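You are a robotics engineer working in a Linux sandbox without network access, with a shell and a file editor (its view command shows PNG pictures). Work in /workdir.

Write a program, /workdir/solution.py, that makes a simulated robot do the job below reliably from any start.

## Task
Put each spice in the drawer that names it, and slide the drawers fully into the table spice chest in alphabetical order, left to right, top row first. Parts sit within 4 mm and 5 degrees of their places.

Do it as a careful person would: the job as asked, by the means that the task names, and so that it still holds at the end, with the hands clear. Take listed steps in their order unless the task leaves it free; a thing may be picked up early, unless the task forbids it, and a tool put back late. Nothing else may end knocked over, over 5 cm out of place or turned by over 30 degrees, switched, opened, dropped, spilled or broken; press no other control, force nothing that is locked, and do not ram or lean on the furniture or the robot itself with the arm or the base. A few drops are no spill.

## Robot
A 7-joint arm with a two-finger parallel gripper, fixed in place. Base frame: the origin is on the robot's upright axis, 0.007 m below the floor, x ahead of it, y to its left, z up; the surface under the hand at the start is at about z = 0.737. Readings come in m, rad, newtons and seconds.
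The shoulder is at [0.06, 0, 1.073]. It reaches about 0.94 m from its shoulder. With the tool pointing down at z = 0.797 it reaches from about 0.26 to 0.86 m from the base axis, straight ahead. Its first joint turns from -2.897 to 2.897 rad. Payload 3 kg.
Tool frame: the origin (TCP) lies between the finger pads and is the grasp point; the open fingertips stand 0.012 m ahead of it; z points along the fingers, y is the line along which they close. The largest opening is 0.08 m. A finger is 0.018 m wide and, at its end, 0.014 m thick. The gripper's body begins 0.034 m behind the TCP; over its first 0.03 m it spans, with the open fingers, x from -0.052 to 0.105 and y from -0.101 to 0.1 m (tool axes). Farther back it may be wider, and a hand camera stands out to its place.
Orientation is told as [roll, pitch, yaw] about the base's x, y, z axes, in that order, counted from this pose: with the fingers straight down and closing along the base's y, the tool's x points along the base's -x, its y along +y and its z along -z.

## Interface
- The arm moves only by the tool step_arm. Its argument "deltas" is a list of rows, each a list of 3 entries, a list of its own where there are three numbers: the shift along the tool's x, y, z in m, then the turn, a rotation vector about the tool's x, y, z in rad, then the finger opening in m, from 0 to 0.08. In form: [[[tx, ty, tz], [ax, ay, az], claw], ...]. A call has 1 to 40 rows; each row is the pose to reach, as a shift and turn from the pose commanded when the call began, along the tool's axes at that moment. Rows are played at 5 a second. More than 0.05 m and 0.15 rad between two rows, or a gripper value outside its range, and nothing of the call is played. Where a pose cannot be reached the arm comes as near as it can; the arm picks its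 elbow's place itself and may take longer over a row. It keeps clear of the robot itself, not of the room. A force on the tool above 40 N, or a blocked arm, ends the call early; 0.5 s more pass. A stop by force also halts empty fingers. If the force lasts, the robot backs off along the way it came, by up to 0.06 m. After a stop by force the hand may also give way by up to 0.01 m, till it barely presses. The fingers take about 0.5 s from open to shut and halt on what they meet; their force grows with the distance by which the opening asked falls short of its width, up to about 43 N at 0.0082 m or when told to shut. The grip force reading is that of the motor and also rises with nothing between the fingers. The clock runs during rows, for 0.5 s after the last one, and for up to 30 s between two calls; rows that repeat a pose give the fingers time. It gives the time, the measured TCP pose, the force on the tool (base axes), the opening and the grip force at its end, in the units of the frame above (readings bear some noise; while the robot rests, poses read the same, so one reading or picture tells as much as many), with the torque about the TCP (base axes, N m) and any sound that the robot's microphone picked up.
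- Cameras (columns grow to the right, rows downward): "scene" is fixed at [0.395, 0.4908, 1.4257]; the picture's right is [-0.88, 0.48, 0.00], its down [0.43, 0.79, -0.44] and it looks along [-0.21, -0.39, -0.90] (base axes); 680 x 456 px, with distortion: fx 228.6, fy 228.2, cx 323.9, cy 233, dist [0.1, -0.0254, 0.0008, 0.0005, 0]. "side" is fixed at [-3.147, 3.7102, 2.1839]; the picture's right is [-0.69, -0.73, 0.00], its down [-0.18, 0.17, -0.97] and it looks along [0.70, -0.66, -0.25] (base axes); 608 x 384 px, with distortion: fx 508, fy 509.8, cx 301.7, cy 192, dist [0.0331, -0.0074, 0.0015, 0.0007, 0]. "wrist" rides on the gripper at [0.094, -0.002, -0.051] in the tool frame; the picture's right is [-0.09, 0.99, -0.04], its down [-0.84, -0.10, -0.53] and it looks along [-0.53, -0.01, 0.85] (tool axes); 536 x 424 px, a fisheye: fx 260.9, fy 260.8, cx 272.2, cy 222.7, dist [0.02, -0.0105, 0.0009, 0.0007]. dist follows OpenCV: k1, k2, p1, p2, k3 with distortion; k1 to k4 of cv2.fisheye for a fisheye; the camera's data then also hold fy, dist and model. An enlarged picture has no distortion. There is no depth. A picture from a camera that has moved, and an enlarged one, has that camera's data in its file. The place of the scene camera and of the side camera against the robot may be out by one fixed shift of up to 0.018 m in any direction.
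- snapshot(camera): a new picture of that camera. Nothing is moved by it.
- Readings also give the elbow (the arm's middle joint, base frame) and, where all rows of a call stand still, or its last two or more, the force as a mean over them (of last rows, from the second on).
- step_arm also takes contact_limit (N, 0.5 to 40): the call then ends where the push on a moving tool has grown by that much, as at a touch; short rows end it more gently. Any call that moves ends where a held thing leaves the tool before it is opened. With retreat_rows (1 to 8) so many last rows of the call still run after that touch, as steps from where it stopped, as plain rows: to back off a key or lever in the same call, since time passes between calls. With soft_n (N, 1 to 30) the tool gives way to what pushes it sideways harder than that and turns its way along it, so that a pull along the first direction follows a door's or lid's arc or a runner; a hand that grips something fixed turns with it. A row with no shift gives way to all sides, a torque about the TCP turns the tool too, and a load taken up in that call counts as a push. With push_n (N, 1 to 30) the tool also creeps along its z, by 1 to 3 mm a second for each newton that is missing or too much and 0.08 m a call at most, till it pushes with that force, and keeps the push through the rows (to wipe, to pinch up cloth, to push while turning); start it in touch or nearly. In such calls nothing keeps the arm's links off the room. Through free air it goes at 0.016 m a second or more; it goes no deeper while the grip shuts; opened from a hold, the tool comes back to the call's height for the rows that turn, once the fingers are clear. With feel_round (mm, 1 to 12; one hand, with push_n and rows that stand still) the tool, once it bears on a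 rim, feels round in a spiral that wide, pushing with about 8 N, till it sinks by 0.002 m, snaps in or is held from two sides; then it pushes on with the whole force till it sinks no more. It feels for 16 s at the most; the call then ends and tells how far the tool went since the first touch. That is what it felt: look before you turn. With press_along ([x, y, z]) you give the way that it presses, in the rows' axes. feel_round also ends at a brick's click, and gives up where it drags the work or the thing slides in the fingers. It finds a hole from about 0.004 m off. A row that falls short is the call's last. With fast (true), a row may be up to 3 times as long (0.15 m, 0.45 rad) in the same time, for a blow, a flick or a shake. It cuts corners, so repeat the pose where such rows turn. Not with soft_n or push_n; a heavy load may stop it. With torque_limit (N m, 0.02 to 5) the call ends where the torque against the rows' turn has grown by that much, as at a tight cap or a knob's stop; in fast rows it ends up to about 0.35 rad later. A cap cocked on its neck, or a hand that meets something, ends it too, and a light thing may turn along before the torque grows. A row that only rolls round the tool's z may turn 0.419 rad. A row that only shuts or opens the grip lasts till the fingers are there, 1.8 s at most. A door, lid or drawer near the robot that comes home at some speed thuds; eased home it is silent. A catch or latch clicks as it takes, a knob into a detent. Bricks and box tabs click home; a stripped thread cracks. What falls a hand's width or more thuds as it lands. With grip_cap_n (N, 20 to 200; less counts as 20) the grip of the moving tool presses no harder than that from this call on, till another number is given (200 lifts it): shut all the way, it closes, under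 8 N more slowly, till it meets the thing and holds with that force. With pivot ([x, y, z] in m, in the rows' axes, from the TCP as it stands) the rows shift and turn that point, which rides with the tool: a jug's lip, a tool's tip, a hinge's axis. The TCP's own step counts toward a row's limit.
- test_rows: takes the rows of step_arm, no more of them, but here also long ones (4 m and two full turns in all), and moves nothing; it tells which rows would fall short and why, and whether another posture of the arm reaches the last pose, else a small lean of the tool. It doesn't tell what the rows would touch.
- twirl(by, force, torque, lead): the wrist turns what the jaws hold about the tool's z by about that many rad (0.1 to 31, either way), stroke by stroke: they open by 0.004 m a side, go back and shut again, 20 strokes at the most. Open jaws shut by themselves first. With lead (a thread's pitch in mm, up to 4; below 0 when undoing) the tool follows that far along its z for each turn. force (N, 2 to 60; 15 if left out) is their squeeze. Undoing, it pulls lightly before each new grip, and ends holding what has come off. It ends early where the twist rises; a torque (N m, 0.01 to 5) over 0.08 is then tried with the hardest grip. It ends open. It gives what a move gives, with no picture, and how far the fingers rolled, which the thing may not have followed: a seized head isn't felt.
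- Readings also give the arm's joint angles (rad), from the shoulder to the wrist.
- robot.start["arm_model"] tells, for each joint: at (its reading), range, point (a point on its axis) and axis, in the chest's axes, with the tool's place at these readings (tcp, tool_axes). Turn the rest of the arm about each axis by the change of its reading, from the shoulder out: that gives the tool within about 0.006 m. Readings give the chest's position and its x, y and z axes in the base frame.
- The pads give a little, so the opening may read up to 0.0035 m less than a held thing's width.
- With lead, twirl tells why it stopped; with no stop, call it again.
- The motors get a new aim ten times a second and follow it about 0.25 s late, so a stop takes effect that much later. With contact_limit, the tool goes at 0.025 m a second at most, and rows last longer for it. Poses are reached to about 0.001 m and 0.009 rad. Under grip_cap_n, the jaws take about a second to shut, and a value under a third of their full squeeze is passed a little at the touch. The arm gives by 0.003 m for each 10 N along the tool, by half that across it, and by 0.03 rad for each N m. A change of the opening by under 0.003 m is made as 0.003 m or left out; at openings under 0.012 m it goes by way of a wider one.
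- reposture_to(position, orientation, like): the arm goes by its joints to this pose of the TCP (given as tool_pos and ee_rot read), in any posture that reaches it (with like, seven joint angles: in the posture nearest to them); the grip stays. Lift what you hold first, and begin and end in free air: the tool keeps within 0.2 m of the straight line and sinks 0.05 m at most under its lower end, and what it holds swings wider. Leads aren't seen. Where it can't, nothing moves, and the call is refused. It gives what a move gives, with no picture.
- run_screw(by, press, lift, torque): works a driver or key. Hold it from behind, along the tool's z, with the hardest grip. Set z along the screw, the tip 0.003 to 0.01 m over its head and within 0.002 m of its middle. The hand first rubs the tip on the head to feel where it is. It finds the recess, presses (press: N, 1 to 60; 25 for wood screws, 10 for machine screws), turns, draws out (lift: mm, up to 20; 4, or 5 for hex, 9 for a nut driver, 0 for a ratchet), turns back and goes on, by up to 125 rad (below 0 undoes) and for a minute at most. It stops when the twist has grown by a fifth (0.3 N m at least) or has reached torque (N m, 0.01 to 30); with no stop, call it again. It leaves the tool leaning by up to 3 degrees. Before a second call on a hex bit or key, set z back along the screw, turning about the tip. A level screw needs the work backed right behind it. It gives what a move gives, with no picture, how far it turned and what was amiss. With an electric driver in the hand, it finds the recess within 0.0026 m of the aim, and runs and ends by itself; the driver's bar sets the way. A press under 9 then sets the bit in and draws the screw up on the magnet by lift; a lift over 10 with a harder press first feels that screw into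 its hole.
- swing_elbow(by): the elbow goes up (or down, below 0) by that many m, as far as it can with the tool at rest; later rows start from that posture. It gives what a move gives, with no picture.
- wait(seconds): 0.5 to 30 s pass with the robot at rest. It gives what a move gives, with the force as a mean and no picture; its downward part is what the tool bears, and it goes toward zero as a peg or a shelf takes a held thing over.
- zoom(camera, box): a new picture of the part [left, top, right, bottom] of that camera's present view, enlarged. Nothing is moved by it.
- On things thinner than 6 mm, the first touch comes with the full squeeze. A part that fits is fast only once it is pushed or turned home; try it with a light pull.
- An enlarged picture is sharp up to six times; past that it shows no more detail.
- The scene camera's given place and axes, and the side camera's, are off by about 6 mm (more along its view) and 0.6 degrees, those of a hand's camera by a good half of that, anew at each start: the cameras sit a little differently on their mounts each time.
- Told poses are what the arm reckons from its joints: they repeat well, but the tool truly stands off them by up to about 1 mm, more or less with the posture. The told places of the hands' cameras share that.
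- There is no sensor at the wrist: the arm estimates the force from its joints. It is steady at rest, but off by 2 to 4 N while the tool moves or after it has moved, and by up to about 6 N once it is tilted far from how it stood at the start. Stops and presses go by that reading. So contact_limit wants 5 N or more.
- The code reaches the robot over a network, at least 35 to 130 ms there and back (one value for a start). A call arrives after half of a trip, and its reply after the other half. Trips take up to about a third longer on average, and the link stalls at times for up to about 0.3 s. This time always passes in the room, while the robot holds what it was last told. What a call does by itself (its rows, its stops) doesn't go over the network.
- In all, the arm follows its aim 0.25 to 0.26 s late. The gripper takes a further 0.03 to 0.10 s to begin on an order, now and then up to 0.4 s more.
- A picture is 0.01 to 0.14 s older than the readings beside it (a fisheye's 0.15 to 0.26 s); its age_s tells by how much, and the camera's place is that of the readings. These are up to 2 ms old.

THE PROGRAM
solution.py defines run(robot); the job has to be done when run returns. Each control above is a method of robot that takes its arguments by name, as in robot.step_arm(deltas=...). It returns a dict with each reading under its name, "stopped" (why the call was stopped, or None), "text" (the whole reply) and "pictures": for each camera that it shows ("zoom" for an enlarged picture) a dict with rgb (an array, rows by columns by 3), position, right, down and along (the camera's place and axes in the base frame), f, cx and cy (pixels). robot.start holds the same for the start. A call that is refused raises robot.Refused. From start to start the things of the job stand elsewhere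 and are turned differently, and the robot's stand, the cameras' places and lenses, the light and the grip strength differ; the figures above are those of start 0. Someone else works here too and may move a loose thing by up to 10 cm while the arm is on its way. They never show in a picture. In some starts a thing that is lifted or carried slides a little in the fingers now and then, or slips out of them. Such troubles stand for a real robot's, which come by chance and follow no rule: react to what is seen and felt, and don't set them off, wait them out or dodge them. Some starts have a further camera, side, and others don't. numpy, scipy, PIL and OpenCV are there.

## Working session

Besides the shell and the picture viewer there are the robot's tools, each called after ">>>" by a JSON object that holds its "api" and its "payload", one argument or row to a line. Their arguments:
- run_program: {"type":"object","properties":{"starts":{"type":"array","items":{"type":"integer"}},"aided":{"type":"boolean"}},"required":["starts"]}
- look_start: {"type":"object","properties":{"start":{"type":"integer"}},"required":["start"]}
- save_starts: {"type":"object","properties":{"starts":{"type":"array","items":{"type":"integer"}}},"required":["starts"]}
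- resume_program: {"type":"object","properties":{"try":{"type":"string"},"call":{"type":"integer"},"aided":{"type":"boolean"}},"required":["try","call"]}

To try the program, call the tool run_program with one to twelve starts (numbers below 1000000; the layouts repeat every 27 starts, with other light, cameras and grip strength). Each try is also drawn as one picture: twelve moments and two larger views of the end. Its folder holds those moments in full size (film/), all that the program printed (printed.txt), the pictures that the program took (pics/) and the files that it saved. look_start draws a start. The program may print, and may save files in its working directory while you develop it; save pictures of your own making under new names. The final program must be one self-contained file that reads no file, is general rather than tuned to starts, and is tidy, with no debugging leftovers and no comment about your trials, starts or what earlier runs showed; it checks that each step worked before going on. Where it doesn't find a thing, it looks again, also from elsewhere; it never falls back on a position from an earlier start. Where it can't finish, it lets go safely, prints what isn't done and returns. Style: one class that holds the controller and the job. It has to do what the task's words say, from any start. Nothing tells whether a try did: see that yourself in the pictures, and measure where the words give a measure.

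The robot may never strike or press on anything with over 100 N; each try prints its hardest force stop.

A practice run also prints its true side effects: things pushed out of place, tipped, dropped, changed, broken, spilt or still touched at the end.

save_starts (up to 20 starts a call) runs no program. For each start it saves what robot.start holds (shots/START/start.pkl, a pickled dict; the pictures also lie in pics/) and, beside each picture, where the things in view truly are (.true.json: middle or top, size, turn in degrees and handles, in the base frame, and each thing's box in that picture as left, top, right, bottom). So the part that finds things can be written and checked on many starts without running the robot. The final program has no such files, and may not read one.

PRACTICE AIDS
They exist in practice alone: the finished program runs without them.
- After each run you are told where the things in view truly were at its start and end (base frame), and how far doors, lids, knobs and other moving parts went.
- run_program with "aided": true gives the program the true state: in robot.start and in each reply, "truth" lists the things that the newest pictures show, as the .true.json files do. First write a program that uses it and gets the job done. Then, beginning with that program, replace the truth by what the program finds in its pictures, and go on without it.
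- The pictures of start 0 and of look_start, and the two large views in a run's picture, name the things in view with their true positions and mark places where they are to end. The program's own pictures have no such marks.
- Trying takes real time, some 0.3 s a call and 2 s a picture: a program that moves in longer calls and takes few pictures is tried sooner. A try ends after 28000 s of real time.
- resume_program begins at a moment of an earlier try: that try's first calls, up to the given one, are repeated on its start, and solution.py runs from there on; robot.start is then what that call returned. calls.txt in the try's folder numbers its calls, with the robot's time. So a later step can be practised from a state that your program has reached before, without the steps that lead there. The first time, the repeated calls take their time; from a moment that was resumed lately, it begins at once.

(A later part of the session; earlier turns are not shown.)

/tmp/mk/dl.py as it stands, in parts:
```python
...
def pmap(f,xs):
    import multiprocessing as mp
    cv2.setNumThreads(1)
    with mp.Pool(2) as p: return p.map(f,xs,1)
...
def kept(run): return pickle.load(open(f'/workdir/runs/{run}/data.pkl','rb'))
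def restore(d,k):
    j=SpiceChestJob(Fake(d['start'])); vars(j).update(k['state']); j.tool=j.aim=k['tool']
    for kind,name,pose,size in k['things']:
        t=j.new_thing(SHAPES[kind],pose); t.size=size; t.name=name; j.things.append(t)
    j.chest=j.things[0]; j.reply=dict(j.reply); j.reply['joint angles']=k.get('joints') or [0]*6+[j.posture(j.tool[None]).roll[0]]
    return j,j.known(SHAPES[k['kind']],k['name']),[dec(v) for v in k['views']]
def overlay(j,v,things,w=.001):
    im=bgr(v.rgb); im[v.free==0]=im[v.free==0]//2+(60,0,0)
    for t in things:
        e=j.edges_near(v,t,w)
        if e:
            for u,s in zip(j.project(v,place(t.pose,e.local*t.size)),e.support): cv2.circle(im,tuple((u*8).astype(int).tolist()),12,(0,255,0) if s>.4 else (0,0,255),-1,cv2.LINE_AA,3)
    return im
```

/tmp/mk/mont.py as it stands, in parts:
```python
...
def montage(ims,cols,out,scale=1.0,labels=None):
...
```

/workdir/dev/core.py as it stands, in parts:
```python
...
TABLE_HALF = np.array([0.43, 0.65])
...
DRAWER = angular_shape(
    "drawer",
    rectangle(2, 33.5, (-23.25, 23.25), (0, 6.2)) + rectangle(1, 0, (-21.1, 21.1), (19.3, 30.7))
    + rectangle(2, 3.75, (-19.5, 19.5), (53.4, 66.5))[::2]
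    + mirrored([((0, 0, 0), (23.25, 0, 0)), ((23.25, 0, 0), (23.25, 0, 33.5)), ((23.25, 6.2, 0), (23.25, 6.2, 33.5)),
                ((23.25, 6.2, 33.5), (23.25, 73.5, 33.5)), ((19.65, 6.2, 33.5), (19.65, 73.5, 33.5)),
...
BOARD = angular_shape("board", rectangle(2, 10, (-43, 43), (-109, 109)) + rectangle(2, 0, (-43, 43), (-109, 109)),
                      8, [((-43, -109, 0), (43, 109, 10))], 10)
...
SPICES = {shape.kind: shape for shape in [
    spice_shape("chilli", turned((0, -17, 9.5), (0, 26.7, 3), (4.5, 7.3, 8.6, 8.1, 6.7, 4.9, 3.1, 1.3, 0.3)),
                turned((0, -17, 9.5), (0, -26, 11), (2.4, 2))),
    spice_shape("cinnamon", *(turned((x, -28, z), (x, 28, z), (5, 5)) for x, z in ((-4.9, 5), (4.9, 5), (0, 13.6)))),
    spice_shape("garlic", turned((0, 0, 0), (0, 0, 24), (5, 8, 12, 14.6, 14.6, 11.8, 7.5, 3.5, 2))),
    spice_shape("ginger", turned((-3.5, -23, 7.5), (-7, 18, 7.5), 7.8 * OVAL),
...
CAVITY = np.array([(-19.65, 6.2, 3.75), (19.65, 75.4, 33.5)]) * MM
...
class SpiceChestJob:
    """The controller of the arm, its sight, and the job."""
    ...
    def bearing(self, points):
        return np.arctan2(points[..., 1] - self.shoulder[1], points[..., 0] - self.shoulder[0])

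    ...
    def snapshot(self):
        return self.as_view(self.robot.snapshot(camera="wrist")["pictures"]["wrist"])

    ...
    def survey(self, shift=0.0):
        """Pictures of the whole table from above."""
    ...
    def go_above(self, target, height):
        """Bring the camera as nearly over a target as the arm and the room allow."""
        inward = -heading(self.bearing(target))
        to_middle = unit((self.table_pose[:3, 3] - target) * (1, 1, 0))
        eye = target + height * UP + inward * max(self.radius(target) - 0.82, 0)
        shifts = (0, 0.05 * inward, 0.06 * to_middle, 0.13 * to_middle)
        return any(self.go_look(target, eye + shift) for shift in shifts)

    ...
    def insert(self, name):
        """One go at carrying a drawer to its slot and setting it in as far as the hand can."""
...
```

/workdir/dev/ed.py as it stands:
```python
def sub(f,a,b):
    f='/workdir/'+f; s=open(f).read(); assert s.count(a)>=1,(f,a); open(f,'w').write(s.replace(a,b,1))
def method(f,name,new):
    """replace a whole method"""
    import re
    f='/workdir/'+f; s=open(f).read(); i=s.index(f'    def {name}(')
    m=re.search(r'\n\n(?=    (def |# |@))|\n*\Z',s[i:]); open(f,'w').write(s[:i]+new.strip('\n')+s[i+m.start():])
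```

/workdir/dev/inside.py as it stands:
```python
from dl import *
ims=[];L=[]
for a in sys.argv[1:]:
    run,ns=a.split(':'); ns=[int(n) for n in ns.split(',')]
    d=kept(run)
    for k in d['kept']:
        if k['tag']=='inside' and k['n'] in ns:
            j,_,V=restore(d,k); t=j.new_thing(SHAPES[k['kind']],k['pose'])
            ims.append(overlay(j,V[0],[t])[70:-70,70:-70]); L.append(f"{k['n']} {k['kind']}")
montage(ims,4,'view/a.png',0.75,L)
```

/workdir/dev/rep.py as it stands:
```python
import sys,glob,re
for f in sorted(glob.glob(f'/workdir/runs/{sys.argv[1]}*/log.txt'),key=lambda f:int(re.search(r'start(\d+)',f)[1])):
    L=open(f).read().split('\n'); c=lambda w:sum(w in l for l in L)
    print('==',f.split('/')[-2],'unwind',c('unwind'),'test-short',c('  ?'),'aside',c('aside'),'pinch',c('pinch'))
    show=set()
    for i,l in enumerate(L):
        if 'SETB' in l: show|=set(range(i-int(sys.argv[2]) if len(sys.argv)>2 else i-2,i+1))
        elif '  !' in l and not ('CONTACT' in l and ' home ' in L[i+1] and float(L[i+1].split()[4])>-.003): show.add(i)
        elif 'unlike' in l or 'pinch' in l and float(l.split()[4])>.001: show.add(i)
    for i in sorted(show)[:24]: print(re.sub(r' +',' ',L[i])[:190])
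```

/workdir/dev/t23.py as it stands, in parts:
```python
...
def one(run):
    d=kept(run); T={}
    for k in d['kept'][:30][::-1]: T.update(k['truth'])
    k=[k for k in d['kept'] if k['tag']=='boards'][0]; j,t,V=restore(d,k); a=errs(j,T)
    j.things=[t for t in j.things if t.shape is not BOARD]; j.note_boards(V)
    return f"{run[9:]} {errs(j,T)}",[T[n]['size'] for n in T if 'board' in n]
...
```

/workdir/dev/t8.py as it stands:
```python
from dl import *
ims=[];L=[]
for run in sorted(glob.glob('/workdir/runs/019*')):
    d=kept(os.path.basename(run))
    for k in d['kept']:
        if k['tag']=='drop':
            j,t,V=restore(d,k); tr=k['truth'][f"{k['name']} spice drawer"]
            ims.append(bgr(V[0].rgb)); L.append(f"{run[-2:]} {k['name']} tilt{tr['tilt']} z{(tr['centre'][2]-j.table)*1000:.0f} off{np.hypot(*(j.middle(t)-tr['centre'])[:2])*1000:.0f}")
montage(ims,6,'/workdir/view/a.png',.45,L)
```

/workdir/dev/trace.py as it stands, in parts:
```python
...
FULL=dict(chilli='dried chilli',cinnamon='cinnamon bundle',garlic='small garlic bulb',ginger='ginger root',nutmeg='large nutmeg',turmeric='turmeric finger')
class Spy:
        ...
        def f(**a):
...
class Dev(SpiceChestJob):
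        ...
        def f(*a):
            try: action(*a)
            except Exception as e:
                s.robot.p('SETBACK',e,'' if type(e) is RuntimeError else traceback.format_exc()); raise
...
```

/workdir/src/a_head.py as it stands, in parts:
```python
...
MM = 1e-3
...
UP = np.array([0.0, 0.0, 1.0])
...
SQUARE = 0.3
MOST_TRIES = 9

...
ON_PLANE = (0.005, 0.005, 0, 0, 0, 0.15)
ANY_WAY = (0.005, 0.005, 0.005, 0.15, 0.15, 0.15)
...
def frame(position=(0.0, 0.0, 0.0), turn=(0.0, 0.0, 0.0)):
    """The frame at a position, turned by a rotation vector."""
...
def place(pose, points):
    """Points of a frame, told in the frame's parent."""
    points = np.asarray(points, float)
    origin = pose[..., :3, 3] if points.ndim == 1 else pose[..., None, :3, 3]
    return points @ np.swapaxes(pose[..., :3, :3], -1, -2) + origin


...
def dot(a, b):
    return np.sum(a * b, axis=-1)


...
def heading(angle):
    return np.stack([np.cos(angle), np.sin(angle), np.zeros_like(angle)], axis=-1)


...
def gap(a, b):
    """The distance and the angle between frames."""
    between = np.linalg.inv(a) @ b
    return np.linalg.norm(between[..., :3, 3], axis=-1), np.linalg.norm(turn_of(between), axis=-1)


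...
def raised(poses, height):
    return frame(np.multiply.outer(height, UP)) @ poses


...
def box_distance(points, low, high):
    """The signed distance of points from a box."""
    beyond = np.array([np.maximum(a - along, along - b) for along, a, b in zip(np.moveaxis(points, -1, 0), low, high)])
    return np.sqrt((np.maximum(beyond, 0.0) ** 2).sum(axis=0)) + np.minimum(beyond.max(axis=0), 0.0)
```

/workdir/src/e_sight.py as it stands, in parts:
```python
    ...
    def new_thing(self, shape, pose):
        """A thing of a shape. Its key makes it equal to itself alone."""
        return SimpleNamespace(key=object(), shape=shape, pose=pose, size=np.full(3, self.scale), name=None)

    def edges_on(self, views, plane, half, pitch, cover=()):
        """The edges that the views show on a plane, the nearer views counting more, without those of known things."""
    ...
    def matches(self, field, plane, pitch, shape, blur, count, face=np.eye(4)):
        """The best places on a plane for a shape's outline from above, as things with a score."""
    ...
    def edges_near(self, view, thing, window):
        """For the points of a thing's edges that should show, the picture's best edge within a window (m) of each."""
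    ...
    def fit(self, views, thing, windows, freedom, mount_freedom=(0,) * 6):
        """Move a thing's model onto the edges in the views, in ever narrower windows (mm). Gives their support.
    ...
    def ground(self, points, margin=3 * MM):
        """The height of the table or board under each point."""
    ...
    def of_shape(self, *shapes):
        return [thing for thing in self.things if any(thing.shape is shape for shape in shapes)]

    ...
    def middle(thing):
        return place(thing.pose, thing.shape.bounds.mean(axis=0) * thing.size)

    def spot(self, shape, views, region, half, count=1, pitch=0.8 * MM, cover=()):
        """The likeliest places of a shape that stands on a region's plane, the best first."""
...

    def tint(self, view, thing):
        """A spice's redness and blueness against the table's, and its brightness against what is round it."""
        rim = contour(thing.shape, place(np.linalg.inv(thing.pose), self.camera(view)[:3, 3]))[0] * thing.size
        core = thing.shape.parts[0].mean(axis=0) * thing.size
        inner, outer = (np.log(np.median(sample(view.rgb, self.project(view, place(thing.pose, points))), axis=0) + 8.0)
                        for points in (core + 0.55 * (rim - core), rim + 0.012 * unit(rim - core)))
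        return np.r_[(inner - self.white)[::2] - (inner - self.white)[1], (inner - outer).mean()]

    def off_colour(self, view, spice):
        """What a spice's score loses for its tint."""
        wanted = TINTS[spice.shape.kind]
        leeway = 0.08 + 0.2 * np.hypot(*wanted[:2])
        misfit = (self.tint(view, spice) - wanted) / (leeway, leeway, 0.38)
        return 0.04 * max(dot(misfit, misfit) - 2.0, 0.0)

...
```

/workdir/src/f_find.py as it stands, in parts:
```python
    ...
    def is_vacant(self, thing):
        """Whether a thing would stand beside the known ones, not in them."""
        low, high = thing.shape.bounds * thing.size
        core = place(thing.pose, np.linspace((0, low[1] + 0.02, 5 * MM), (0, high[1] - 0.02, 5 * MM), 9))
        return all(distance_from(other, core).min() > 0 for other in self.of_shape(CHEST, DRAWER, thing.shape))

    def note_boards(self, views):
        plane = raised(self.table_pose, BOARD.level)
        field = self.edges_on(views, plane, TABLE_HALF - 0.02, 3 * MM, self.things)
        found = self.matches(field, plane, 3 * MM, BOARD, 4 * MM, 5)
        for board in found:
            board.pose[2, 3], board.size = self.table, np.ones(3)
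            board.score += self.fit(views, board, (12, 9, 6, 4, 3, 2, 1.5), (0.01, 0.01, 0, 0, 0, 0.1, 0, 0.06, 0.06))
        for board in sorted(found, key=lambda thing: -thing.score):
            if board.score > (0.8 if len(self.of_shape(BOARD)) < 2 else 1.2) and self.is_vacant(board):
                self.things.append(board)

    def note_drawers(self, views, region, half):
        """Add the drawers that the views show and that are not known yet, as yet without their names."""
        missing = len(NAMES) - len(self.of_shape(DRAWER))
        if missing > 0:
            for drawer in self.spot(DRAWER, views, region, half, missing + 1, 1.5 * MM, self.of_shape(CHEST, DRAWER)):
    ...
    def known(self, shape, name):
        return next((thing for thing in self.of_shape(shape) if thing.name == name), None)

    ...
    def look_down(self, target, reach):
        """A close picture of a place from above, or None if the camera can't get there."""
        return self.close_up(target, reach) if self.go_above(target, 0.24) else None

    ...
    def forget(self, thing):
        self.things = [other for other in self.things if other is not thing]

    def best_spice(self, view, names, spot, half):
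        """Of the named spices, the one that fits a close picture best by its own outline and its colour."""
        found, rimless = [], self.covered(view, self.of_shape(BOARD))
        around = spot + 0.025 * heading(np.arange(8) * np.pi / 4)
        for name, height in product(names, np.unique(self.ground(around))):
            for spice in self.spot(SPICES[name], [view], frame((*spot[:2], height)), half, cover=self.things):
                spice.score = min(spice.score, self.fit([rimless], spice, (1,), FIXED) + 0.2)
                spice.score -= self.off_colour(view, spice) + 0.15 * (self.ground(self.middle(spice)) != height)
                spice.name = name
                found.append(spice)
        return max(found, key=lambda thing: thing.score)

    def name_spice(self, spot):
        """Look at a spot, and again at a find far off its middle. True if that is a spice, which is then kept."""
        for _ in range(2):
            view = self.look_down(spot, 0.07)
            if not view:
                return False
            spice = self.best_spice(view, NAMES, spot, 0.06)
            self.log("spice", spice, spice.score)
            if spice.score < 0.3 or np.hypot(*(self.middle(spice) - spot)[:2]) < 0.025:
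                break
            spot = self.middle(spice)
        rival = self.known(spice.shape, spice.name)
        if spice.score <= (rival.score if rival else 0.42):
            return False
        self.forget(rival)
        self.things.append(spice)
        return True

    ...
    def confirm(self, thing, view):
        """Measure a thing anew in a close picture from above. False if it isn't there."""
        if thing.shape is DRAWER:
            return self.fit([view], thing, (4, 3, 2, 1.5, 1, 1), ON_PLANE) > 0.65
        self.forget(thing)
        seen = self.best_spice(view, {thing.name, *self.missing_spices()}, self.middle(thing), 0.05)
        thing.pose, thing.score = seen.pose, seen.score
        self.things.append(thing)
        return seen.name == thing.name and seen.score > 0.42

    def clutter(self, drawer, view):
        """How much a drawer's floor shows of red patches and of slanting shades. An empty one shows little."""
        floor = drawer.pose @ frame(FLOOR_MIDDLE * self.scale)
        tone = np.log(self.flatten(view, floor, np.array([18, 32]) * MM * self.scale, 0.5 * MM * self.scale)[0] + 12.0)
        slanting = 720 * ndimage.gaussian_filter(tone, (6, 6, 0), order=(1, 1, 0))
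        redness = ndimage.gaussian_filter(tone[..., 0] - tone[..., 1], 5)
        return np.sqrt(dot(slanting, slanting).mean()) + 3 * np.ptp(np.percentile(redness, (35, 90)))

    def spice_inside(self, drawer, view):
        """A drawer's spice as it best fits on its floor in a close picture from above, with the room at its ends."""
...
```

```bash
cd /workdir && cat > /tmp/e.py <<'EOF'
import sys,glob; sys.path.insert(0,'dev')
from ed import *
method('src/f_find.py','best_spice','''
    def best_spice(self, view, names, spot, half):
        """Of the named spices, the one that fits a close picture best by its outline and its colour."""
        found = []
        around = spot + 0.025 * heading(np.arange(8) * np.pi / 4)
        for name, height in product(names, np.unique(self.ground(around))):
            for spice in self.spot(SPICES[name], [view], frame((*spot[:2], height)), half, cover=self.things):
                spice.score = np.mean([self.enclosure(view, spice, window) for window in (MM, 3 * MM)])
                spice.score -= self.off_colour(view, spice) + 0.15 * (self.ground(self.middle(spice)) != height)
                spice.name = name
                found.append(spice)
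        return max(found, key=lambda thing: thing.score)
''')
sub('src/e_sight.py','''    def tint(self''','''    def enclosure(self, view, spice, window):
        """The support of a spice's outline, less what is on one side only, as it is at a corner of something else."""
        edges = self.edges_near(view, spice, window)
        if not edges:
            return 0.0
        outward = edges.normal * np.sign(dot(edges.normal, edges.spots - edges.spots.mean(axis=0)))[:, None]
        one_sided = np.linalg.norm(edges.support @ outward) / len(outward)
        return edges.support.mean() * min(1.0, edges.share / 0.7) - max(one_sided - 0.1, 0.0)

    def tint(self''')
sub('src/e_sight.py','''        leeway = 0.08 + 0.2 * np.hypot(*wanted[:2])
        misfit = (self.tint(view, spice) - wanted) / (leeway, leeway, 0.38)
''','''        leeway = 0.075 + 0.15 * wanted[0], 0.1 + 0.25 * np.hypot(*wanted[:2]), 0.38
        misfit = (self.tint(view, spice) - wanted) / leeway
''')
sub('src/f_find.py','if rival else 0.42)','if rival else LIKENESS)')
sub('src/f_find.py','seen.score > 0.42','seen.score > LIKENESS')
sub('src/f_find.py','if spice.score < 0.3 or','if spice.score < 0.7 * LIKENESS or')
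sub('src/a_head.py','MOST_TRIES','LIKENESS = 0.38\nMOST_TRIES')
method('src/f_find.py','note_boards','''
    def note_boards(self, views):
        """Add the boards that the views show."""
        plane = raised(self.table_pose, BOARD.level)
        field = self.edges_on(views, plane, TABLE_HALF - 0.02, 3 * MM, self.things)
        found, freedom = [], (0.01, 0.01, 0, 0, 0, 0.1, 0, 0.06, 0.06)
        for match, shift in product(self.matches(field, plane, 3 * MM, BOARD, 4 * MM, 5), (0, -0.012, 0.012)):
            board = self.new_thing(BOARD, match.pose @ frame((0, shift, 0)))
            board.pose[2, 3], board.size = self.table, np.ones(3)
            board.score = match.score + self.fit(views, board, (12, 9, 6, 4, 3, 2, 1.5), freedom)
            found.append(board)
        for board in sorted(found, key=lambda thing: -thing.score):
            if board.score > (0.8 if len(self.of_shape(BOARD)) < 2 else 1.2) and self.is_vacant(board):
                self.things.append(board)
''')
EOF
python /tmp/e.py; dev/build.sh dev/trace.py; python dev/t23.py 022 023 036 038 040; cat > dev/t27.py <<'EOF'
from dl import *
SpiceChestJob.log=lambda *a:0
def one(run):
    d=kept(run); R=[]
    for k in d['kept']:
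        if k['tag']!='inside': continue
        j,_,V=restore(d,k); dr=j.known(DRAWER,k['kind']); s=j.spice_inside(dr,V[0]); tr=k['truth'][FULL[k['kind']]]
        ins=box_distance(place(np.linalg.inv(dr.pose),np.array(tr['centre'])),*CAVITY*j.scale)<0
        R.append((bool(ins),round(float(s.score+j.clutter(dr,V[0])),2),round(float(s.score),2),round(float(j.off_colour(V[0],s)),2),k['kind'],run,k['n']))
    return R
runs=[f.split('/')[-2] for p in sys.argv[1:] for f in sorted(glob.glob(f'/workdir/runs/{p}*/data.pkl'))]
R=sorted(sum(pmap(one,runs),[])); print(len(R)); print(*R[:10],sep='\n'); print(sorted([r for r in R if r[0]],key=lambda r:r[2])[:14])
EOF
python dev/t27.py 022 023 036 038 040;  grep -B3 -A4 "145 pinch" runs/040_start70/log.txt | cut -c1-150
```

```text
28 2:2 2 | 30 2:1 2 | 33 2:2 2 | 35 2:1 2 | 36 2:1 2 | 37 2:1 1 | 38 2:2 2 | 39 2:1 2 | 40 2:1 2 | 41 2:2 1 | 42 2:1 2 | 43 2:3 2 | 44 2:2 1 | 45 2:1 3 | 46 2:2 2 | 47 2:4 1 | 48 2:1 2 | 50 2:2 3 | 51 2:2 - | 52 2:1 3 | 58 2:1 1 | 60 2:1 2 | 61 2:2 2 | 62 2:0 1 | 63 2:2 4 | 64 2:2 2 | 65 2:2 2 | 66 2:3 2 | 67 2:2 2 | 68 2:1 2 | 69 2:1 2 | 70 2:2 1 | 71 2:2 1 | 72 2:1 3
[0.009 0.078 0.204] [0.01  0.086 0.216] [0.011 0.091 0.234]
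216
(False, 1.75, 0.64, 0.0, 'ginger', '040_start66', 184)
(False, 1.75, 0.64, 0.01, 'turmeric', '036_start51', 236)
(False, 1.82, 0.56, 0.04, 'ginger', '023_start39', 178)
(False, 2.0, 0.81, 0.01, 'nutmeg', '040_start66', 210)
(False, 2.11, 0.86, 0.0, 'nutmeg', '023_start39', 204)
(False, 2.29, 0.52, 0.06, 'garlic', '036_start51', 158)
(False, 2.93, 0.75, 0.02, 'chilli', '036_start51', 116)
(True, 1.47, 0.52, 0.12, 'cinnamon', '022_start35', 156)
(True, 1.48, 0.61, 0.01, 'garlic', '023_start41', 156)
(True, 1.5, 0.47, 0.06, 'nutmeg', '038_start63', 208)
[(True, 1.51, 0.36, 0.0, 'ginger', '023_start42', 223), (True, 2.03, 0.38, 0.05, 'ginger', '038_start64', 181), (True, 1.76, 0.39, 0.24, 'cinnamon', '022_start37', 475), (True, 1.76, 0.4, 0.25, 'cinnamon', '022_start37', 712), (True, 1.75, 0.41, 0.25, 'cinnamon', '022_start37', 633), (True, 1.83, 0.41, 0.1, 'ginger', '040_start69', 452), (True, 2.31, 0.41, 0.12, 'turmeric', '036_start47', 283), (True, 1.79, 0.42, 0.29, 'cinnamon', '022_start37', 392), (True, 1.66, 0.45, 0.05, 'nutmeg', '022_start36', 207), (True, 2.19, 0.45, 0.0, 'ginger', '036_start50', 178), (True, 2.27, 0.45, 0.13, 'turmeric', '023_start40', 218), (True, 1.94, 0.46, 0.04, 'ginger', '036_start48', 178), (True, 1.5, 0.47, 0.06, 'nutmeg', '038_start63', 208), (True, 2.39, 0.49, 0.0, 'chilli', '040_start68', 116)]
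134 refit cinnamon D 0.9277 err[-0.2  0.1  0. ] yaw0.4 tilt0.0/0 age0 
136 release cinnamon  None err[ 0.7 -1.7 -0.2] yaw0.2 tilt2.3/0 age0 
141 inside None  [0.4823, 1.6084, 0.0027] err[-6.   2.   0.2] yaw9.1 tilt0.0/0 age0 
145 pinch cinnamon D 0.018 err[-0.3  0.1  0. ] yaw-0.3 tilt0.0/0 age0 
151 pinch cinnamon D 0.0174 err[-0.3  0.1  0. ] yaw-0.3 tilt0.0/0 age0 
157 fill garlic  cost0.7+1.7 lean0.00 q7 -1.5 r0.53 w30 out0 err[ 1.1 -0.9 -0.9] yaw93.6 tilt0.0/0 age0 
161 hover garlic  0.8278 err[ 0.7 -1.1 -0.3] yaw94.1 tilt4.8/0 age0 
164 grip garlic  [0.0291, 0.0302, 0.0, 17.4] err[-0.3 -1.  -0.3] yaw94.1 tilt4.8/0 age0 
```

```bash
cd /workdir && grep -h inside runs/040_start66/log.txt runs/036_start51/log.txt | cut -c1-150; python dev/inside.py 040_start66:184,210 036_start51:116,158,236 023_start39:178,204 040_start70:141
```

```text
114 inside None  [0.7885, 2.5762, 0.0074] err[-1.3 -5.   3.4] yaw0.1 tilt0.0/4 age0 
137 inside None  [0.8459, 1.0607, 0.0067] err[1.2 0.9 1.5] yaw-0.2 tilt0.0/0 age0 
160 inside None  [0.6839, 1.2421, 0.0173] err[0.5 0.5 1.2] yaw-84.4 tilt0.0/0 age0 
184 inside None  [0.6367, 1.1146, 0.0039] err[-174.2  103.3    5.6] yaw149.9 tilt0.0/0 age23 
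210 inside None  [0.814, 1.1833, 0.0222] err[-709.   123.8  -24.1] yaw-136.3 tilt0.0/0 age12 
238 inside None  [0.874, 1.5577, 0.01] err[0.2 1.5 1.4] yaw-0.3 tilt0.0/0 age0 
116 inside None  [0.7473, 2.189, 0.008] err[-484.2  388.   -34.5] yaw-117.6 tilt0.0/4 age10 
137 inside None  [0.8093, 1.0568, 0.0052] err[ 0.5 -1.5  0.5] yaw179.5 tilt0.0/0 age0 
158 inside None  [0.5075, 1.7744, 0.0203] err[-152.1 -190.3    4.2] yaw77.0 tilt0.0/0 age20 
179 inside None  [0.7073, 1.2901, 0.0098] err[0.5 0.5 0.7] yaw-1.3 tilt0.0/0 age0 
200 inside None  [0.8057, 1.1528, 0.0244] err[-0.7  0.8  0.9] yaw-4.4 tilt0.0/0 age0 
236 inside None  [0.6442, 1.1098, 0.0084] err[209.3 -67.4   5.5] yaw122.0 tilt0.1/0 age35 
```

View /workdir/view/a.png

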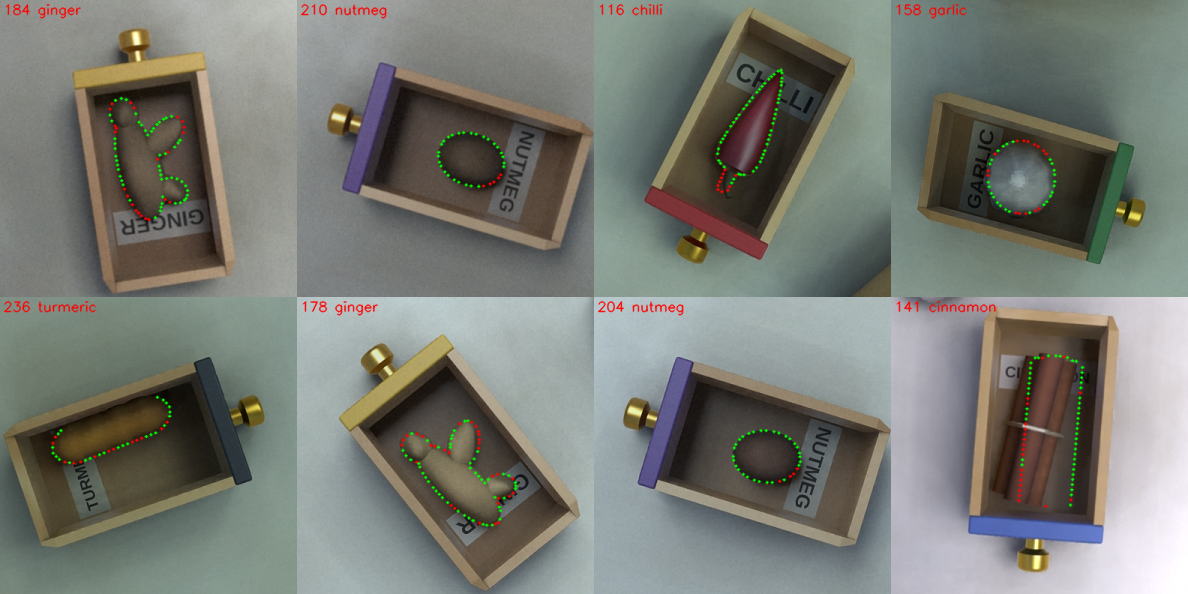

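```bash
cd /workdir && python dev/t8.py; grep -h -E "^[0-9]+ (board|edge|drawer|high|mouth)$" runs/019*/log.txt | cut -d' ' -f2 | tr '\n' ' '; tail -12 dev/mock.py; grep -h -B1 "held thing left" runs/0[1-4]*/log.txt | grep -v "^--" | cut -c1-60 | paste - - | awk '{print $2,$3,$4, "| dn", $0}' | sed -E 's/\| dn ([0-9]+) .*\t([0-9]+) +! step_arm stopped in row ([0-9]+).*/ \1 \2 row \3/' | tr '\n' ';'
```

```text
mouth drawer high edge high drawer mouth edge drawer edge high drawer mouth             th.pose[2,3]=g[0]; j.things.append(th); break
    return j
def one(seed):
    import io,contextlib
    t0=time.process_time(); j=layout(seed); o=io.StringIO()
    with contextlib.redirect_stdout(o):
        try: j.run()
        except Exception as e:
            import traceback; print('Not',traceback.format_exc().replace('\n',' ')[-500:])
    import resource; print(seed,round(time.process_time()-t0),resource.getrusage(0).ru_maxrss//1024,' '.join(j.L)[:700],' '.join(f'{k}{v}' for k,v in sorted((j.ov or {}).items()) if v),[l for l in o.getvalue().split('\n') if l[:3] in('Not','Sto')] or '',flush=True)
if __name__=='__main__':
    a=[int(x) for x in sys.argv[1:]]; pmap(one,range(*a) if len(a)==2 else a)
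grip turmeric D  468 471 row 5;? row 20,  267 269 row 8;grip nutmeg D  461 462 row 6;grip ginger [0.0377,  174 177 row 13;grip cinnamon D  120 123 row 15;grip ginger D  162 165 row 31;grip ginger D  361 362 row 6;hover chilli 0.7536  97 101 row 2;hover nutmeg 0.9327  366 370 row 2;hover ginger 0.762  166 171 row 2;hover ginger 0.7213  387 392 row 2;hover nutmeg 0.9304  1137 1141 row 2;hover turmeric 0.7887  1159 1165 row 2;hover chilli 0.8195  101 105 row 2;hover chilli 0.7695  97 101 row 2;hover chilli 0.7894  279 283 row 2;hover chilli 0.8058  470 474 row 2;hover chilli 0.8244  646 650 row 2;hover chilli 0.8272  826 830 row 2;grip cinnamon D  309 310 row 6;grip chilli D  565 568 row 8;grip garlic D  361 362 row 6;
```

View /workdir/view/a.png

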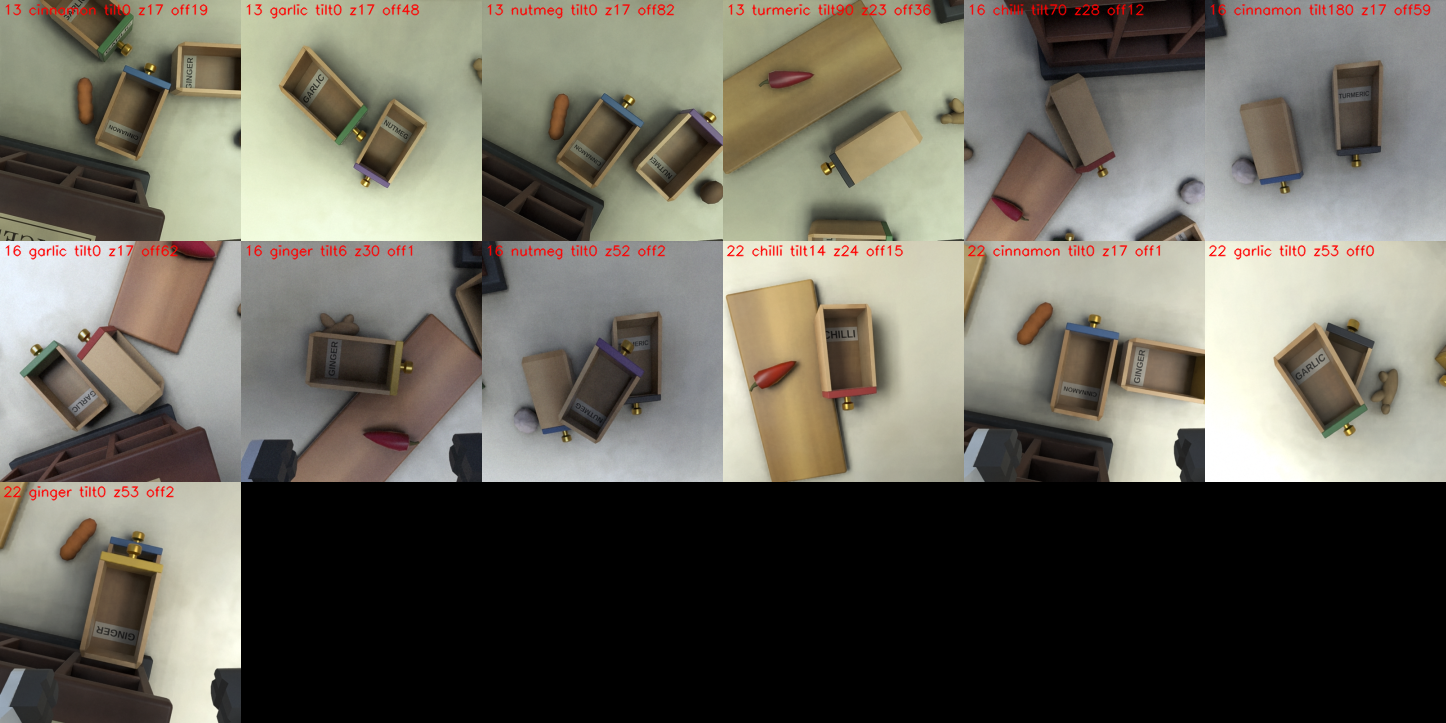

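```bash
cd /workdir && cat > /tmp/e.py <<'EOF'
import sys,glob; sys.path.insert(0,'dev')
from ed import *
method('src/f_find.py','find','''
    def find(self, shape, name):
        """A fresh close look at a drawer or spice. If it is gone, look round its place, then over the whole table."""
        thing = self.known(shape, name)
        searches = [(self.search_table, 0.03), (self.search_table, -0.03)]
        if thing:
            nearby = [self.search_near, self.search_perched] if shape is DRAWER else [self.search_near]
            searches = [(search, self.middle(thing)) for search in nearby] + searches
        while True:
            if thing := self.known(shape, name):
                view = self.look_down(self.middle(thing), 0.075 if shape is DRAWER else 0.055)
                if not view:
                    raise RuntimeError("the camera can't get over the place")
                if self.confirm(thing, view):
                    return thing, view
                self.forget(thing)
            if not searches:
                raise RuntimeError(f"the {name} {'drawer ' * (shape is DRAWER)}is nowhere to be seen")
            search, where = searches.pop(0)
            search(where)

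    def search_table(self, shift):
        self.search(self.survey(shift), self.table_pose, TABLE_HALF - 0.02)

    def search_near(self, spot):
        sideways = 0.06 * heading(self.bearing(spot) + np.pi / 2)
        views = [self.snapshot() for side in (-1, 1) if self.go_above(spot + side * sideways, 0.3)]
        self.search(views, frame((*spot[:2], self.table)), 0.17)

    def search_perched(self, spot):
        """Look at a spot from three sides for a drawer that lies on other things, level or tilted."""
        eyes = spot + 0.24 * UP + [0 * UP, *0.09 * heading(self.bearing(spot) + np.array([1.9, -1.9]))]
        views = [self.close_up(spot, 0.11) for eye in eyes if self.go_look(spot, eye)]
        found = [drawer for height in (0.005, 0.02, 0.035)
                 for drawer in self.spot(DRAWER, views[:1], frame((*spot[:2], self.table + height)), 0.1, 2, 1.5 * MM)]
        for drawer in found:
            drawer.score = self.fit(views, drawer, (7, 6, 5, 4, 3, 2, 1.5, 1, 1), 2 * np.array(ANY_WAY))
            drawer.score *= all(gap(other.pose, drawer.pose)[0] > 0.015 for other in self.of_shape(DRAWER))
        drawer = max(found, key=lambda thing: thing.score)
        self.log("perched", drawer, drawer.score)
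        if drawer.score > 0.6:
            self.things.append(drawer)
            if not self.name_drawer(drawer):
                self.forget(drawer)
''')
EOF
python /tmp/e.py; dev/build.sh dev/trace.py; cat > dev/t28.py <<'EOF'
from dl import *
ims=[];L=[]
class J(SpiceChestJob):
    def log(s,tag,t,x=None): s.got=t
    def go_look(s,*a): return len(s.V)>0
    def close_up(s,*a): return s.V.pop(0)
    def name_drawer(s,d): return True
for run in sorted(glob.glob('/workdir/runs/019*')):
    d=kept(os.path.basename(run))
    for k in d['kept']:
        if k['tag']=='drop':
            j,t,V=restore(d,k); tr=k['truth'][f"{k['name']} spice drawer"]; j.__class__=J; j.V=list(V); spot=j.middle(t); spot[2]=j.table+.017; j.forget(t)
            t0=time.time(); j.search_perched(spot); g=j.got
            ims.append(overlay(j,V[0],[g])); L.append(f"{k['name']} {g.score:.2f}")
            print(run[-2:],k['name'],len(V),f"{g.score:.2f} tilt {np.degrees(np.arccos(g.pose[2,2])):.0f}/{tr['tilt']}",((j.middle(g)-tr['centre'])*1000).round(1),round(j.fit(V[:1], g, (4, 3, 2, 1.5, 1, 1), ON_PLANE),2),round(time.time()-t0,1))
montage(ims,6,'/workdir/view/a.png',.45,L)
EOF
python dev/t28.py
```

```text
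13 cinnamon 3 0.86 tilt 0/0 [ 0.7 -0.9 -0.8] 0.92 1.7
13 garlic 3 0.88 tilt 0/0 [ 0.3 -0.5 -0.5] 0.85 1.9
13 nutmeg 3 0.90 tilt 1/0 [ 0.4 -0.5 -0.5] 0.9 1.9
13 turmeric 3 0.34 tilt 9/90 [ 9.1 -4.6 11.1] 0.3 2.3
16 chilli 3 0.31 tilt 14/70 [1.2 2.8 6.7] 0.31 2.1
16 cinnamon 3 0.50 tilt 1/180 [ 10.1 -11.6   0.7] 0.41 1.8
16 garlic 3 0.54 tilt 1/0 [13.3 -7.1  0.6] 0.54 1.9
16 ginger 3 0.85 tilt 6/6 [-0.7  0.3 -0.2] 0.91 2.2
16 nutmeg 3 0.87 tilt 0/0 [-0.3  0.  -0.6] 0.89 1.9
22 chilli 3 0.86 tilt 14/14 [-0.  -0.3 -0.7] 0.86 2.2
22 cinnamon 3 0.88 tilt 1/0 [-0.3 -0.3  0.1] 0.92 2.1
22 garlic 3 0.90 tilt 0/0 [-0.4 -0.6 -0.4] 0.96 2.0
22 ginger 3 0.90 tilt 1/0 [ 0.   0.3 -0.6] 0.95 2.1
```

>>> {"api": "run_program", "payload": {
  "starts": [73,74,75,76,77,78,79],
  "aided": true
}}

```text
start 73: the program ran to its end; ended at 907 s after 569 calls; force stops 0; side effects: none; picture: runs/041_start73/film.png
truly, at the start (base frame, m): chilli spice drawer middle [0.602, -0.116, 0.739], turned -112.0 degrees; dried chilli middle [0.712, 0.317, 0.738], turned 142.0 degrees; cinnamon spice drawer middle [0.564, -0.256, 0.739], turned 27.0 degrees; cinnamon bundle middle [0.821, -0.134, 0.731], turned -163.0 degrees; garlic spice drawer middle [0.565, 0.378, 0.739], turned 88.0 degrees; small garlic bulb middle [0.58, -0.015, 0.734], turned -169.0 degrees; ginger spice drawer middle [0.592, 0.135, 0.739], turned 101.0 degrees; ginger root middle [0.823, 0.181, 0.729], turned -49.0 degrees; nutmeg spice drawer middle [0.66, -0.44, 0.739], turned -87.0 degrees; large nutmeg middle [0.645, 0.026, 0.731], turned 42.0 degrees; turmeric spice drawer middle [0.462, 0.2, 0.739], turned -91.0 degrees; turmeric finger middle [0.744, -0.354, 0.729], turned -80.0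 degrees
truly, at the end (base frame, m): chilli spice drawer middle [0.713, 0.085, 0.815], turned -72.0 degrees; cinnamon spice drawer middle [0.73, 0.031, 0.815], turned -72.0 degrees; garlic spice drawer middle [0.748, -0.023, 0.815], turned -72.0 degrees; ginger spice drawer middle [0.713, 0.086, 0.771], turned -72.0 degrees; nutmeg spice drawer middle [0.731, 0.031, 0.771], turned -72.0 degrees; turmeric spice drawer middle [0.748, -0.023, 0.771], turned -72.0 degrees; table spice chest middle [0.741, 0.035, 0.783], turned -72.0 degrees
Setback (push home, turmeric): the arm does not get there
cpu 87 MB 299

start 74: the program ran to its end; ended at 1056 s after 700 calls; force stops 0; side effects: none; picture: runs/041_start74/film.png
truly, at the start (base frame, m): chilli spice drawer middle [0.59, -0.331, 0.747], turned -104.0 degrees; dried chilli middle [0.774, 0.325, 0.748], turned -167.0 degrees; cinnamon spice drawer middle [0.595, -0.221, 0.747], turned 84.0 degrees; cinnamon bundle middle [0.798, -0.19, 0.745], turned 69.0 degrees; garlic spice drawer middle [0.46, 0.494, 0.747], turned 127.0 degrees; small garlic bulb middle [0.712, -0.35, 0.743], turned -34.0 degrees; ginger spice drawer middle [0.507, 0.3, 0.747], turned 20.0 degrees; ginger root middle [0.845, 0.387, 0.738], turned 45.0 degrees; nutmeg spice drawer middle [0.617, 0.139, 0.747], turned 178.0 degrees; large nutmeg middle [0.823, 0.205, 0.74], turned 105.0 degrees; turmeric spice drawer middle [0.512, -0.02, 0.747], turned 159.0 degrees; turmeric finger middle [0.573, -0.413, 0.738], turned 122.0 degrees; oak spice board middle [0.77, 0.345, 0.736], turned -90.0 degrees
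truly, at the end (base frame, m): chilli spice drawer middle [0.721, 0.096, 0.822], turned -89.0 degrees; cinnamon spice drawer middle [0.722, 0.04, 0.822], turned -89.0 degrees; garlic spice drawer middle [0.723, -0.015, 0.822], turned -89.0 degrees; ginger spice drawer middle [0.721, 0.095, 0.779], turned -89.0 degrees; nutmeg spice drawer middle [0.722, 0.04, 0.779], turned -89.0 degrees; turmeric spice drawer middle [0.723, -0.015, 0.779], turned -89.0 degrees; table spice chest middle [0.732, 0.04, 0.791], turned -89.0 degrees
Setback (insert, ginger): it slipped out of the fingers
Setback (insert, ginger): it slipped out of the fingers
cpu 105 MB 298

start 75: the program ran to its end; ended at 893 s after 552 calls; force stops 0; side effects: none; picture: runs/041_start75/film.png
truly, at the start (base frame, m): chilli spice drawer middle [0.405, 0.274, 0.747], turned 66.0 degrees; dried chilli middle [0.769, 0.317, 0.748], turned -137.0 degrees; cinnamon spice drawer middle [0.49, 0.089, 0.747], turned 99.0 degrees; cinnamon bundle middle [0.613, -0.28, 0.74], turned 95.0 degrees; garlic spice drawer middle [0.495, -0.167, 0.747], turned -23.0 degrees; small garlic bulb middle [0.498, -0.317, 0.743], turned 146.0 degrees; ginger spice drawer middle [0.678, -0.388, 0.747], turned -87.0 degrees; ginger root middle [0.826, 0.422, 0.738], turned 104.0 degrees; nutmeg spice drawer middle [0.513, 0.544, 0.747], turned 1.0 degrees; large nutmeg middle [0.644, 0.508, 0.74], turned -56.0 degrees; turmeric spice drawer middle [0.614, 0.211, 0.747], turned 106.0 degrees; turmeric finger middle [0.804, -0.215, 0.738], turned -7.0 degrees; table spice chest middle [0.695, 0.075, 0.79], turned -137.0 degrees
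truly, at the end (base frame, m): chilli spice drawer middle [0.728, 0.12, 0.821], turned -137.0 degrees; cinnamon spice drawer middle [0.689, 0.083, 0.821], turned -137.0 degrees; garlic spice drawer middle [0.647, 0.046, 0.821], turned -137.0 degrees; ginger spice drawer middle [0.728, 0.12, 0.779], turned -137.0 degrees; nutmeg spice drawer middle [0.688, 0.083, 0.779], turned -137.0 degrees; turmeric spice drawer middle [0.648, 0.046, 0.779], turned -137.0 degrees; table spice chest middle [0.695, 0.075, 0.79], turned -137.0 degrees
cpu 89 MB 298

start 76: the program ran to its end; ended at 743 s after 498 calls; force stops 0; side effects: none; picture: runs/041_start76/film.png
truly, at the start (base frame, m): chilli spice drawer middle [0.436, 0.321, 0.755], turned -172.0 degrees; dried chilli middle [0.765, 0.272, 0.755], turned -73.0 degrees; cinnamon spice drawer middle [0.598, 0.357, 0.755], turned 1.0 degrees; cinnamon bundle middle [0.815, -0.177, 0.747], turned 42.0 degrees; garlic spice drawer middle [0.594, -0.436, 0.755], turned 105.0 degrees; small garlic bulb middle [0.708, -0.327, 0.751], turned -75.0 degrees; ginger spice drawer middle [0.537, 0.031, 0.755], turned -132.0 degrees; ginger root middle [0.5, 0.13, 0.746], turned 73.0 degrees; nutmeg spice drawer middle [0.521, -0.177, 0.755], turned 81.0 degrees; large nutmeg middle [0.563, 0.474, 0.747], turned -1.0 degrees; turmeric spice drawer middle [0.525, 0.185, 0.755], turned 66.0 degrees; turmeric finger middle [0.627, -0.082, 0.745], turned 110.0 degrees; beech spice board middle [0.732, -0.224, 0.743], turned -51.0 degrees
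truly, at the end (base frame, m): chilli spice drawer middle [0.681, 0.06, 0.833], turned -43.0 degrees; dried chilli middle [0.685, 0.064, 0.826], turned 138.0 degrees; cinnamon spice drawer middle [0.722, 0.021, 0.833], turned -43.0 degrees; cinnamon bundle middle [0.726, 0.029, 0.829], turned -46.0 degrees; garlic spice drawer middle [0.765, -0.018, 0.833], turned -43.0 degrees; small garlic bulb middle [0.771, -0.01, 0.832], turned 19.0 degrees; ginger spice drawer middle [0.681, 0.06, 0.789], turned -43.0 degrees; ginger root middle [0.688, 0.065, 0.783], turned 136.0 degrees; nutmeg spice drawer middle [0.723, 0.021, 0.789], turned -43.0 degrees; large nutmeg middle [0.729, 0.028, 0.785], turned -132.0 degrees; turmeric spice drawer middle [0.765, -0.019, 0.789], turned -43.0 degrees; turmeric finger middle [0.772, -0.011, 0.782], turned 137.0 degrees; table spice chest middle [0.73, 0.029, 0.8], turned -43.0 degrees
cpu 82 MB 292

start 77: the program ran to its end; ended at 939 s after 597 calls; force stops 0; side effects: none; picture: runs/041_start77/film.png
truly, at the start (base frame, m): chilli spice drawer middle [0.57, 0.263, 0.75], turned 78.0 degrees; dried chilli middle [0.708, 0.208, 0.749], turned 140.0 degrees; cinnamon spice drawer middle [0.569, -0.304, 0.75], turned -122.0 degrees; cinnamon bundle middle [0.609, -0.085, 0.742], turned -173.0 degrees; garlic spice drawer middle [0.487, 0.126, 0.75], turned 147.0 degrees; small garlic bulb middle [0.474, -0.206, 0.746], turned -21.0 degrees; ginger spice drawer middle [0.653, -0.519, 0.75], turned -52.0 degrees; nutmeg spice drawer middle [0.612, 0.431, 0.75], turned -113.0 degrees; large nutmeg middle [0.555, -0.031, 0.742], turned 136.0 degrees; turmeric spice drawer middle [0.591, -0.196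, 0.75], turned 96.0 degrees; turmeric finger middle [0.555, -0.115, 0.74], turned 52.0 degrees; table spice chest middle [0.71, -0.027, 0.796], turned -90.0 degrees
truly, at the end (base frame, m): chilli spice drawer middle [0.7, 0.031, 0.828], turned -90.0 degrees; cinnamon spice drawer middle [0.7, -0.027, 0.828], turned -90.0 degrees; garlic spice drawer middle [0.7, -0.086, 0.828], turned -90.0 degrees; ginger spice drawer middle [0.7, 0.031, 0.784], turned -90.0 degrees; nutmeg spice drawer middle [0.7, -0.028, 0.784], turned -90.0 degrees; turmeric spice drawer middle [0.7, -0.086, 0.784], turned -90.0 degrees; table spice chest middle [0.711, -0.027, 0.796], turned -90.0 degrees
cpu 89 MB 297

start 78: the program ran to its end; ended at 807 s after 516 calls; force stops 0; side effects: none; picture: runs/041_start78/film.png
truly, at the start (base frame, m): 
truly, at the end (base frame, m): chilli spice drawer middle [0.737, 0.113, 0.819], turned -145.0 degrees; cinnamon spice drawer middle [0.691, 0.081, 0.819], turned -145.0 degrees; garlic spice drawer middle [0.646, 0.049, 0.819], turned -145.0 degrees; ginger spice drawer middle [0.736, 0.113, 0.777], turned -145.0 degrees; nutmeg spice drawer middle [0.691, 0.081, 0.777], turned -144.0 degrees; turmeric spice drawer middle [0.647, 0.049, 0.777], turned -145.0 degrees; table spice chest middle [0.697, 0.073, 0.788], turned -145.0 degrees
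cpu 90 MB 308

start 79: the program ran to its end; ended at 919 s after 563 calls; force stops 0; side effects: none; picture: runs/041_start79/film.png
truly, at the start (base frame, m): chilli spice drawer middle [0.546, -0.188, 0.741], turned 150.0 degrees; dried chilli middle [0.74, 0.276, 0.741], turned -61.0 degrees; cinnamon spice drawer middle [0.538, 0.116, 0.741], turned 162.0 degrees; cinnamon bundle middle [0.76, -0.093, 0.733], turned -74.0 degrees; garlic spice drawer middle [0.608, 0.22, 0.741], turned 42.0 degrees; small garlic bulb middle [0.641, -0.322, 0.739], turned 37.0 degrees; ginger spice drawer middle [0.486, -0.01, 0.741], turned 79.0 degrees; ginger root middle [0.751, 0.463, 0.731], turned 159.0 degrees; nutmeg spice drawer middle [0.511, 0.455, 0.741], turned 125.0 degrees; large nutmeg middle [0.758, 0.222, 0.744], turned 126.0 degrees; turmeric spice drawer middle [0.44, -0.281, 0.741], turned -176.0 degrees; turmeric finger middle [0.792, -0.211, 0.731], turned 41.0 degrees; beech spice board middle [0.684, -0.201, 0.729], turned -90.0 degrees
truly, at the end (base frame, m): chilli spice drawer middle [0.666, 0.104, 0.816], turned -64.0 degrees; dried chilli middle [0.671, 0.105, 0.81], turned 117.0 degrees; cinnamon spice drawer middle [0.69, 0.053, 0.816], turned -64.0 degrees; cinnamon bundle middle [0.699, 0.06, 0.812], turned 101.0 degrees; garlic spice drawer middle [0.715, 0.002, 0.816], turned -64.0 degrees; small garlic bulb middle [0.708, 0.003, 0.816], turned -177.0 degrees; ginger spice drawer middle [0.666, 0.104, 0.773], turned -64.0 degrees; ginger root middle [0.675, 0.105, 0.767], turned -64.0 degrees; nutmeg spice drawer middle [0.69, 0.053, 0.773], turned -64.0 degrees; large nutmeg middle [0.699, 0.057, 0.769], turned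 38.0 degrees; turmeric spice drawer middle [0.714, 0.003, 0.773], turned -64.0 degrees; turmeric finger middle [0.722, 0.006, 0.767], turned -65.0 degrees; table spice chest middle [0.699, 0.058, 0.785], turned -64.0 degrees
cpu 92 MB 305
```

```bash
cd /workdir && python dev/rep.py 041 3 | grep -v unlike
```

```text
== 041_start73 unwind 7 test-short 0 aside 1 pinch 2
550 refit nutmeg D 0.8359 err[-1. 1.5 0.7] yaw-0.3 tilt0.0/0 age0 
550 refit turmeric D 0.8036 err[-1.1 1.8 -0.3] yaw-0.3 tilt3.5/3 age0 
550 slots None {'chi': (-0.0), 'cin': (0.5), 'gar': (-0.3), 'gin': (0.2), 'nut': (0.3), 'tur': (41.3)} err[-0.6 1.6 -0.4] yaw-0.3 tilt0.0/0 age0 
551 SETBACK the arm does not get there 
== 041_start74 unwind 11 test-short 0 aside 2 pinch 0
425 ! step_arm stopped in row 6: CONTACT 0.0468 [] [ 1.5 -2.3 0.7] [-0.44 0.52 -0.23 2.38 -1.26 -0.17 -2.01]
443 hover ginger D 0.7612 err[0.2 0.6 0.8] yaw0.5 tilt0.0/0 age0 
446 grip ginger D [0.0473, 0.047, 0.0, 28.0] err[0.2 0.6 0.8] yaw0.5 tilt0.0/0 age0 
449 ! step_arm stopped in row 10: the held thing left the tool 0.0372 [] [ 0.3 1.4 -1.8] [0.04 0.6 0.36 2.06 0.04 0.84 0.59]
449 SETBACK it slipped out of the fingers 
483 hover ginger D 0.7421 err[0.6 0.3 0.8] yaw0.3 tilt0.0/0 age0 
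486 grip ginger D [0.0473, 0.047, 0.0, 28.0] err[0.6 0.3 0.8] yaw0.3 tilt0.0/0 age0 
489 ! step_arm stopped in row 11: the held thing left the tool 0.0 [] [-0.5 0.2 -1.5] [ 0.08 0.7 0.35 1.86 -0.26 1.15 0.14]
489 SETBACK it slipped out of the fingers 
== 041_start75 unwind 1 test-short 0 aside 1 pinch 4
251 pinch turmeric D 0.0454 err[1.1 0.4 0.1] yaw-0.6 tilt0.0/0 age0 
== 041_start76 unwind 2 test-short 0 aside 0 pinch 0
== 041_start77 unwind 9 test-short 0 aside 2 pinch 2
== 041_start78 unwind 2 test-short 0 aside 1 pinch 0
== 041_start79 unwind 7 test-short 0 aside 2 pinch 0
```

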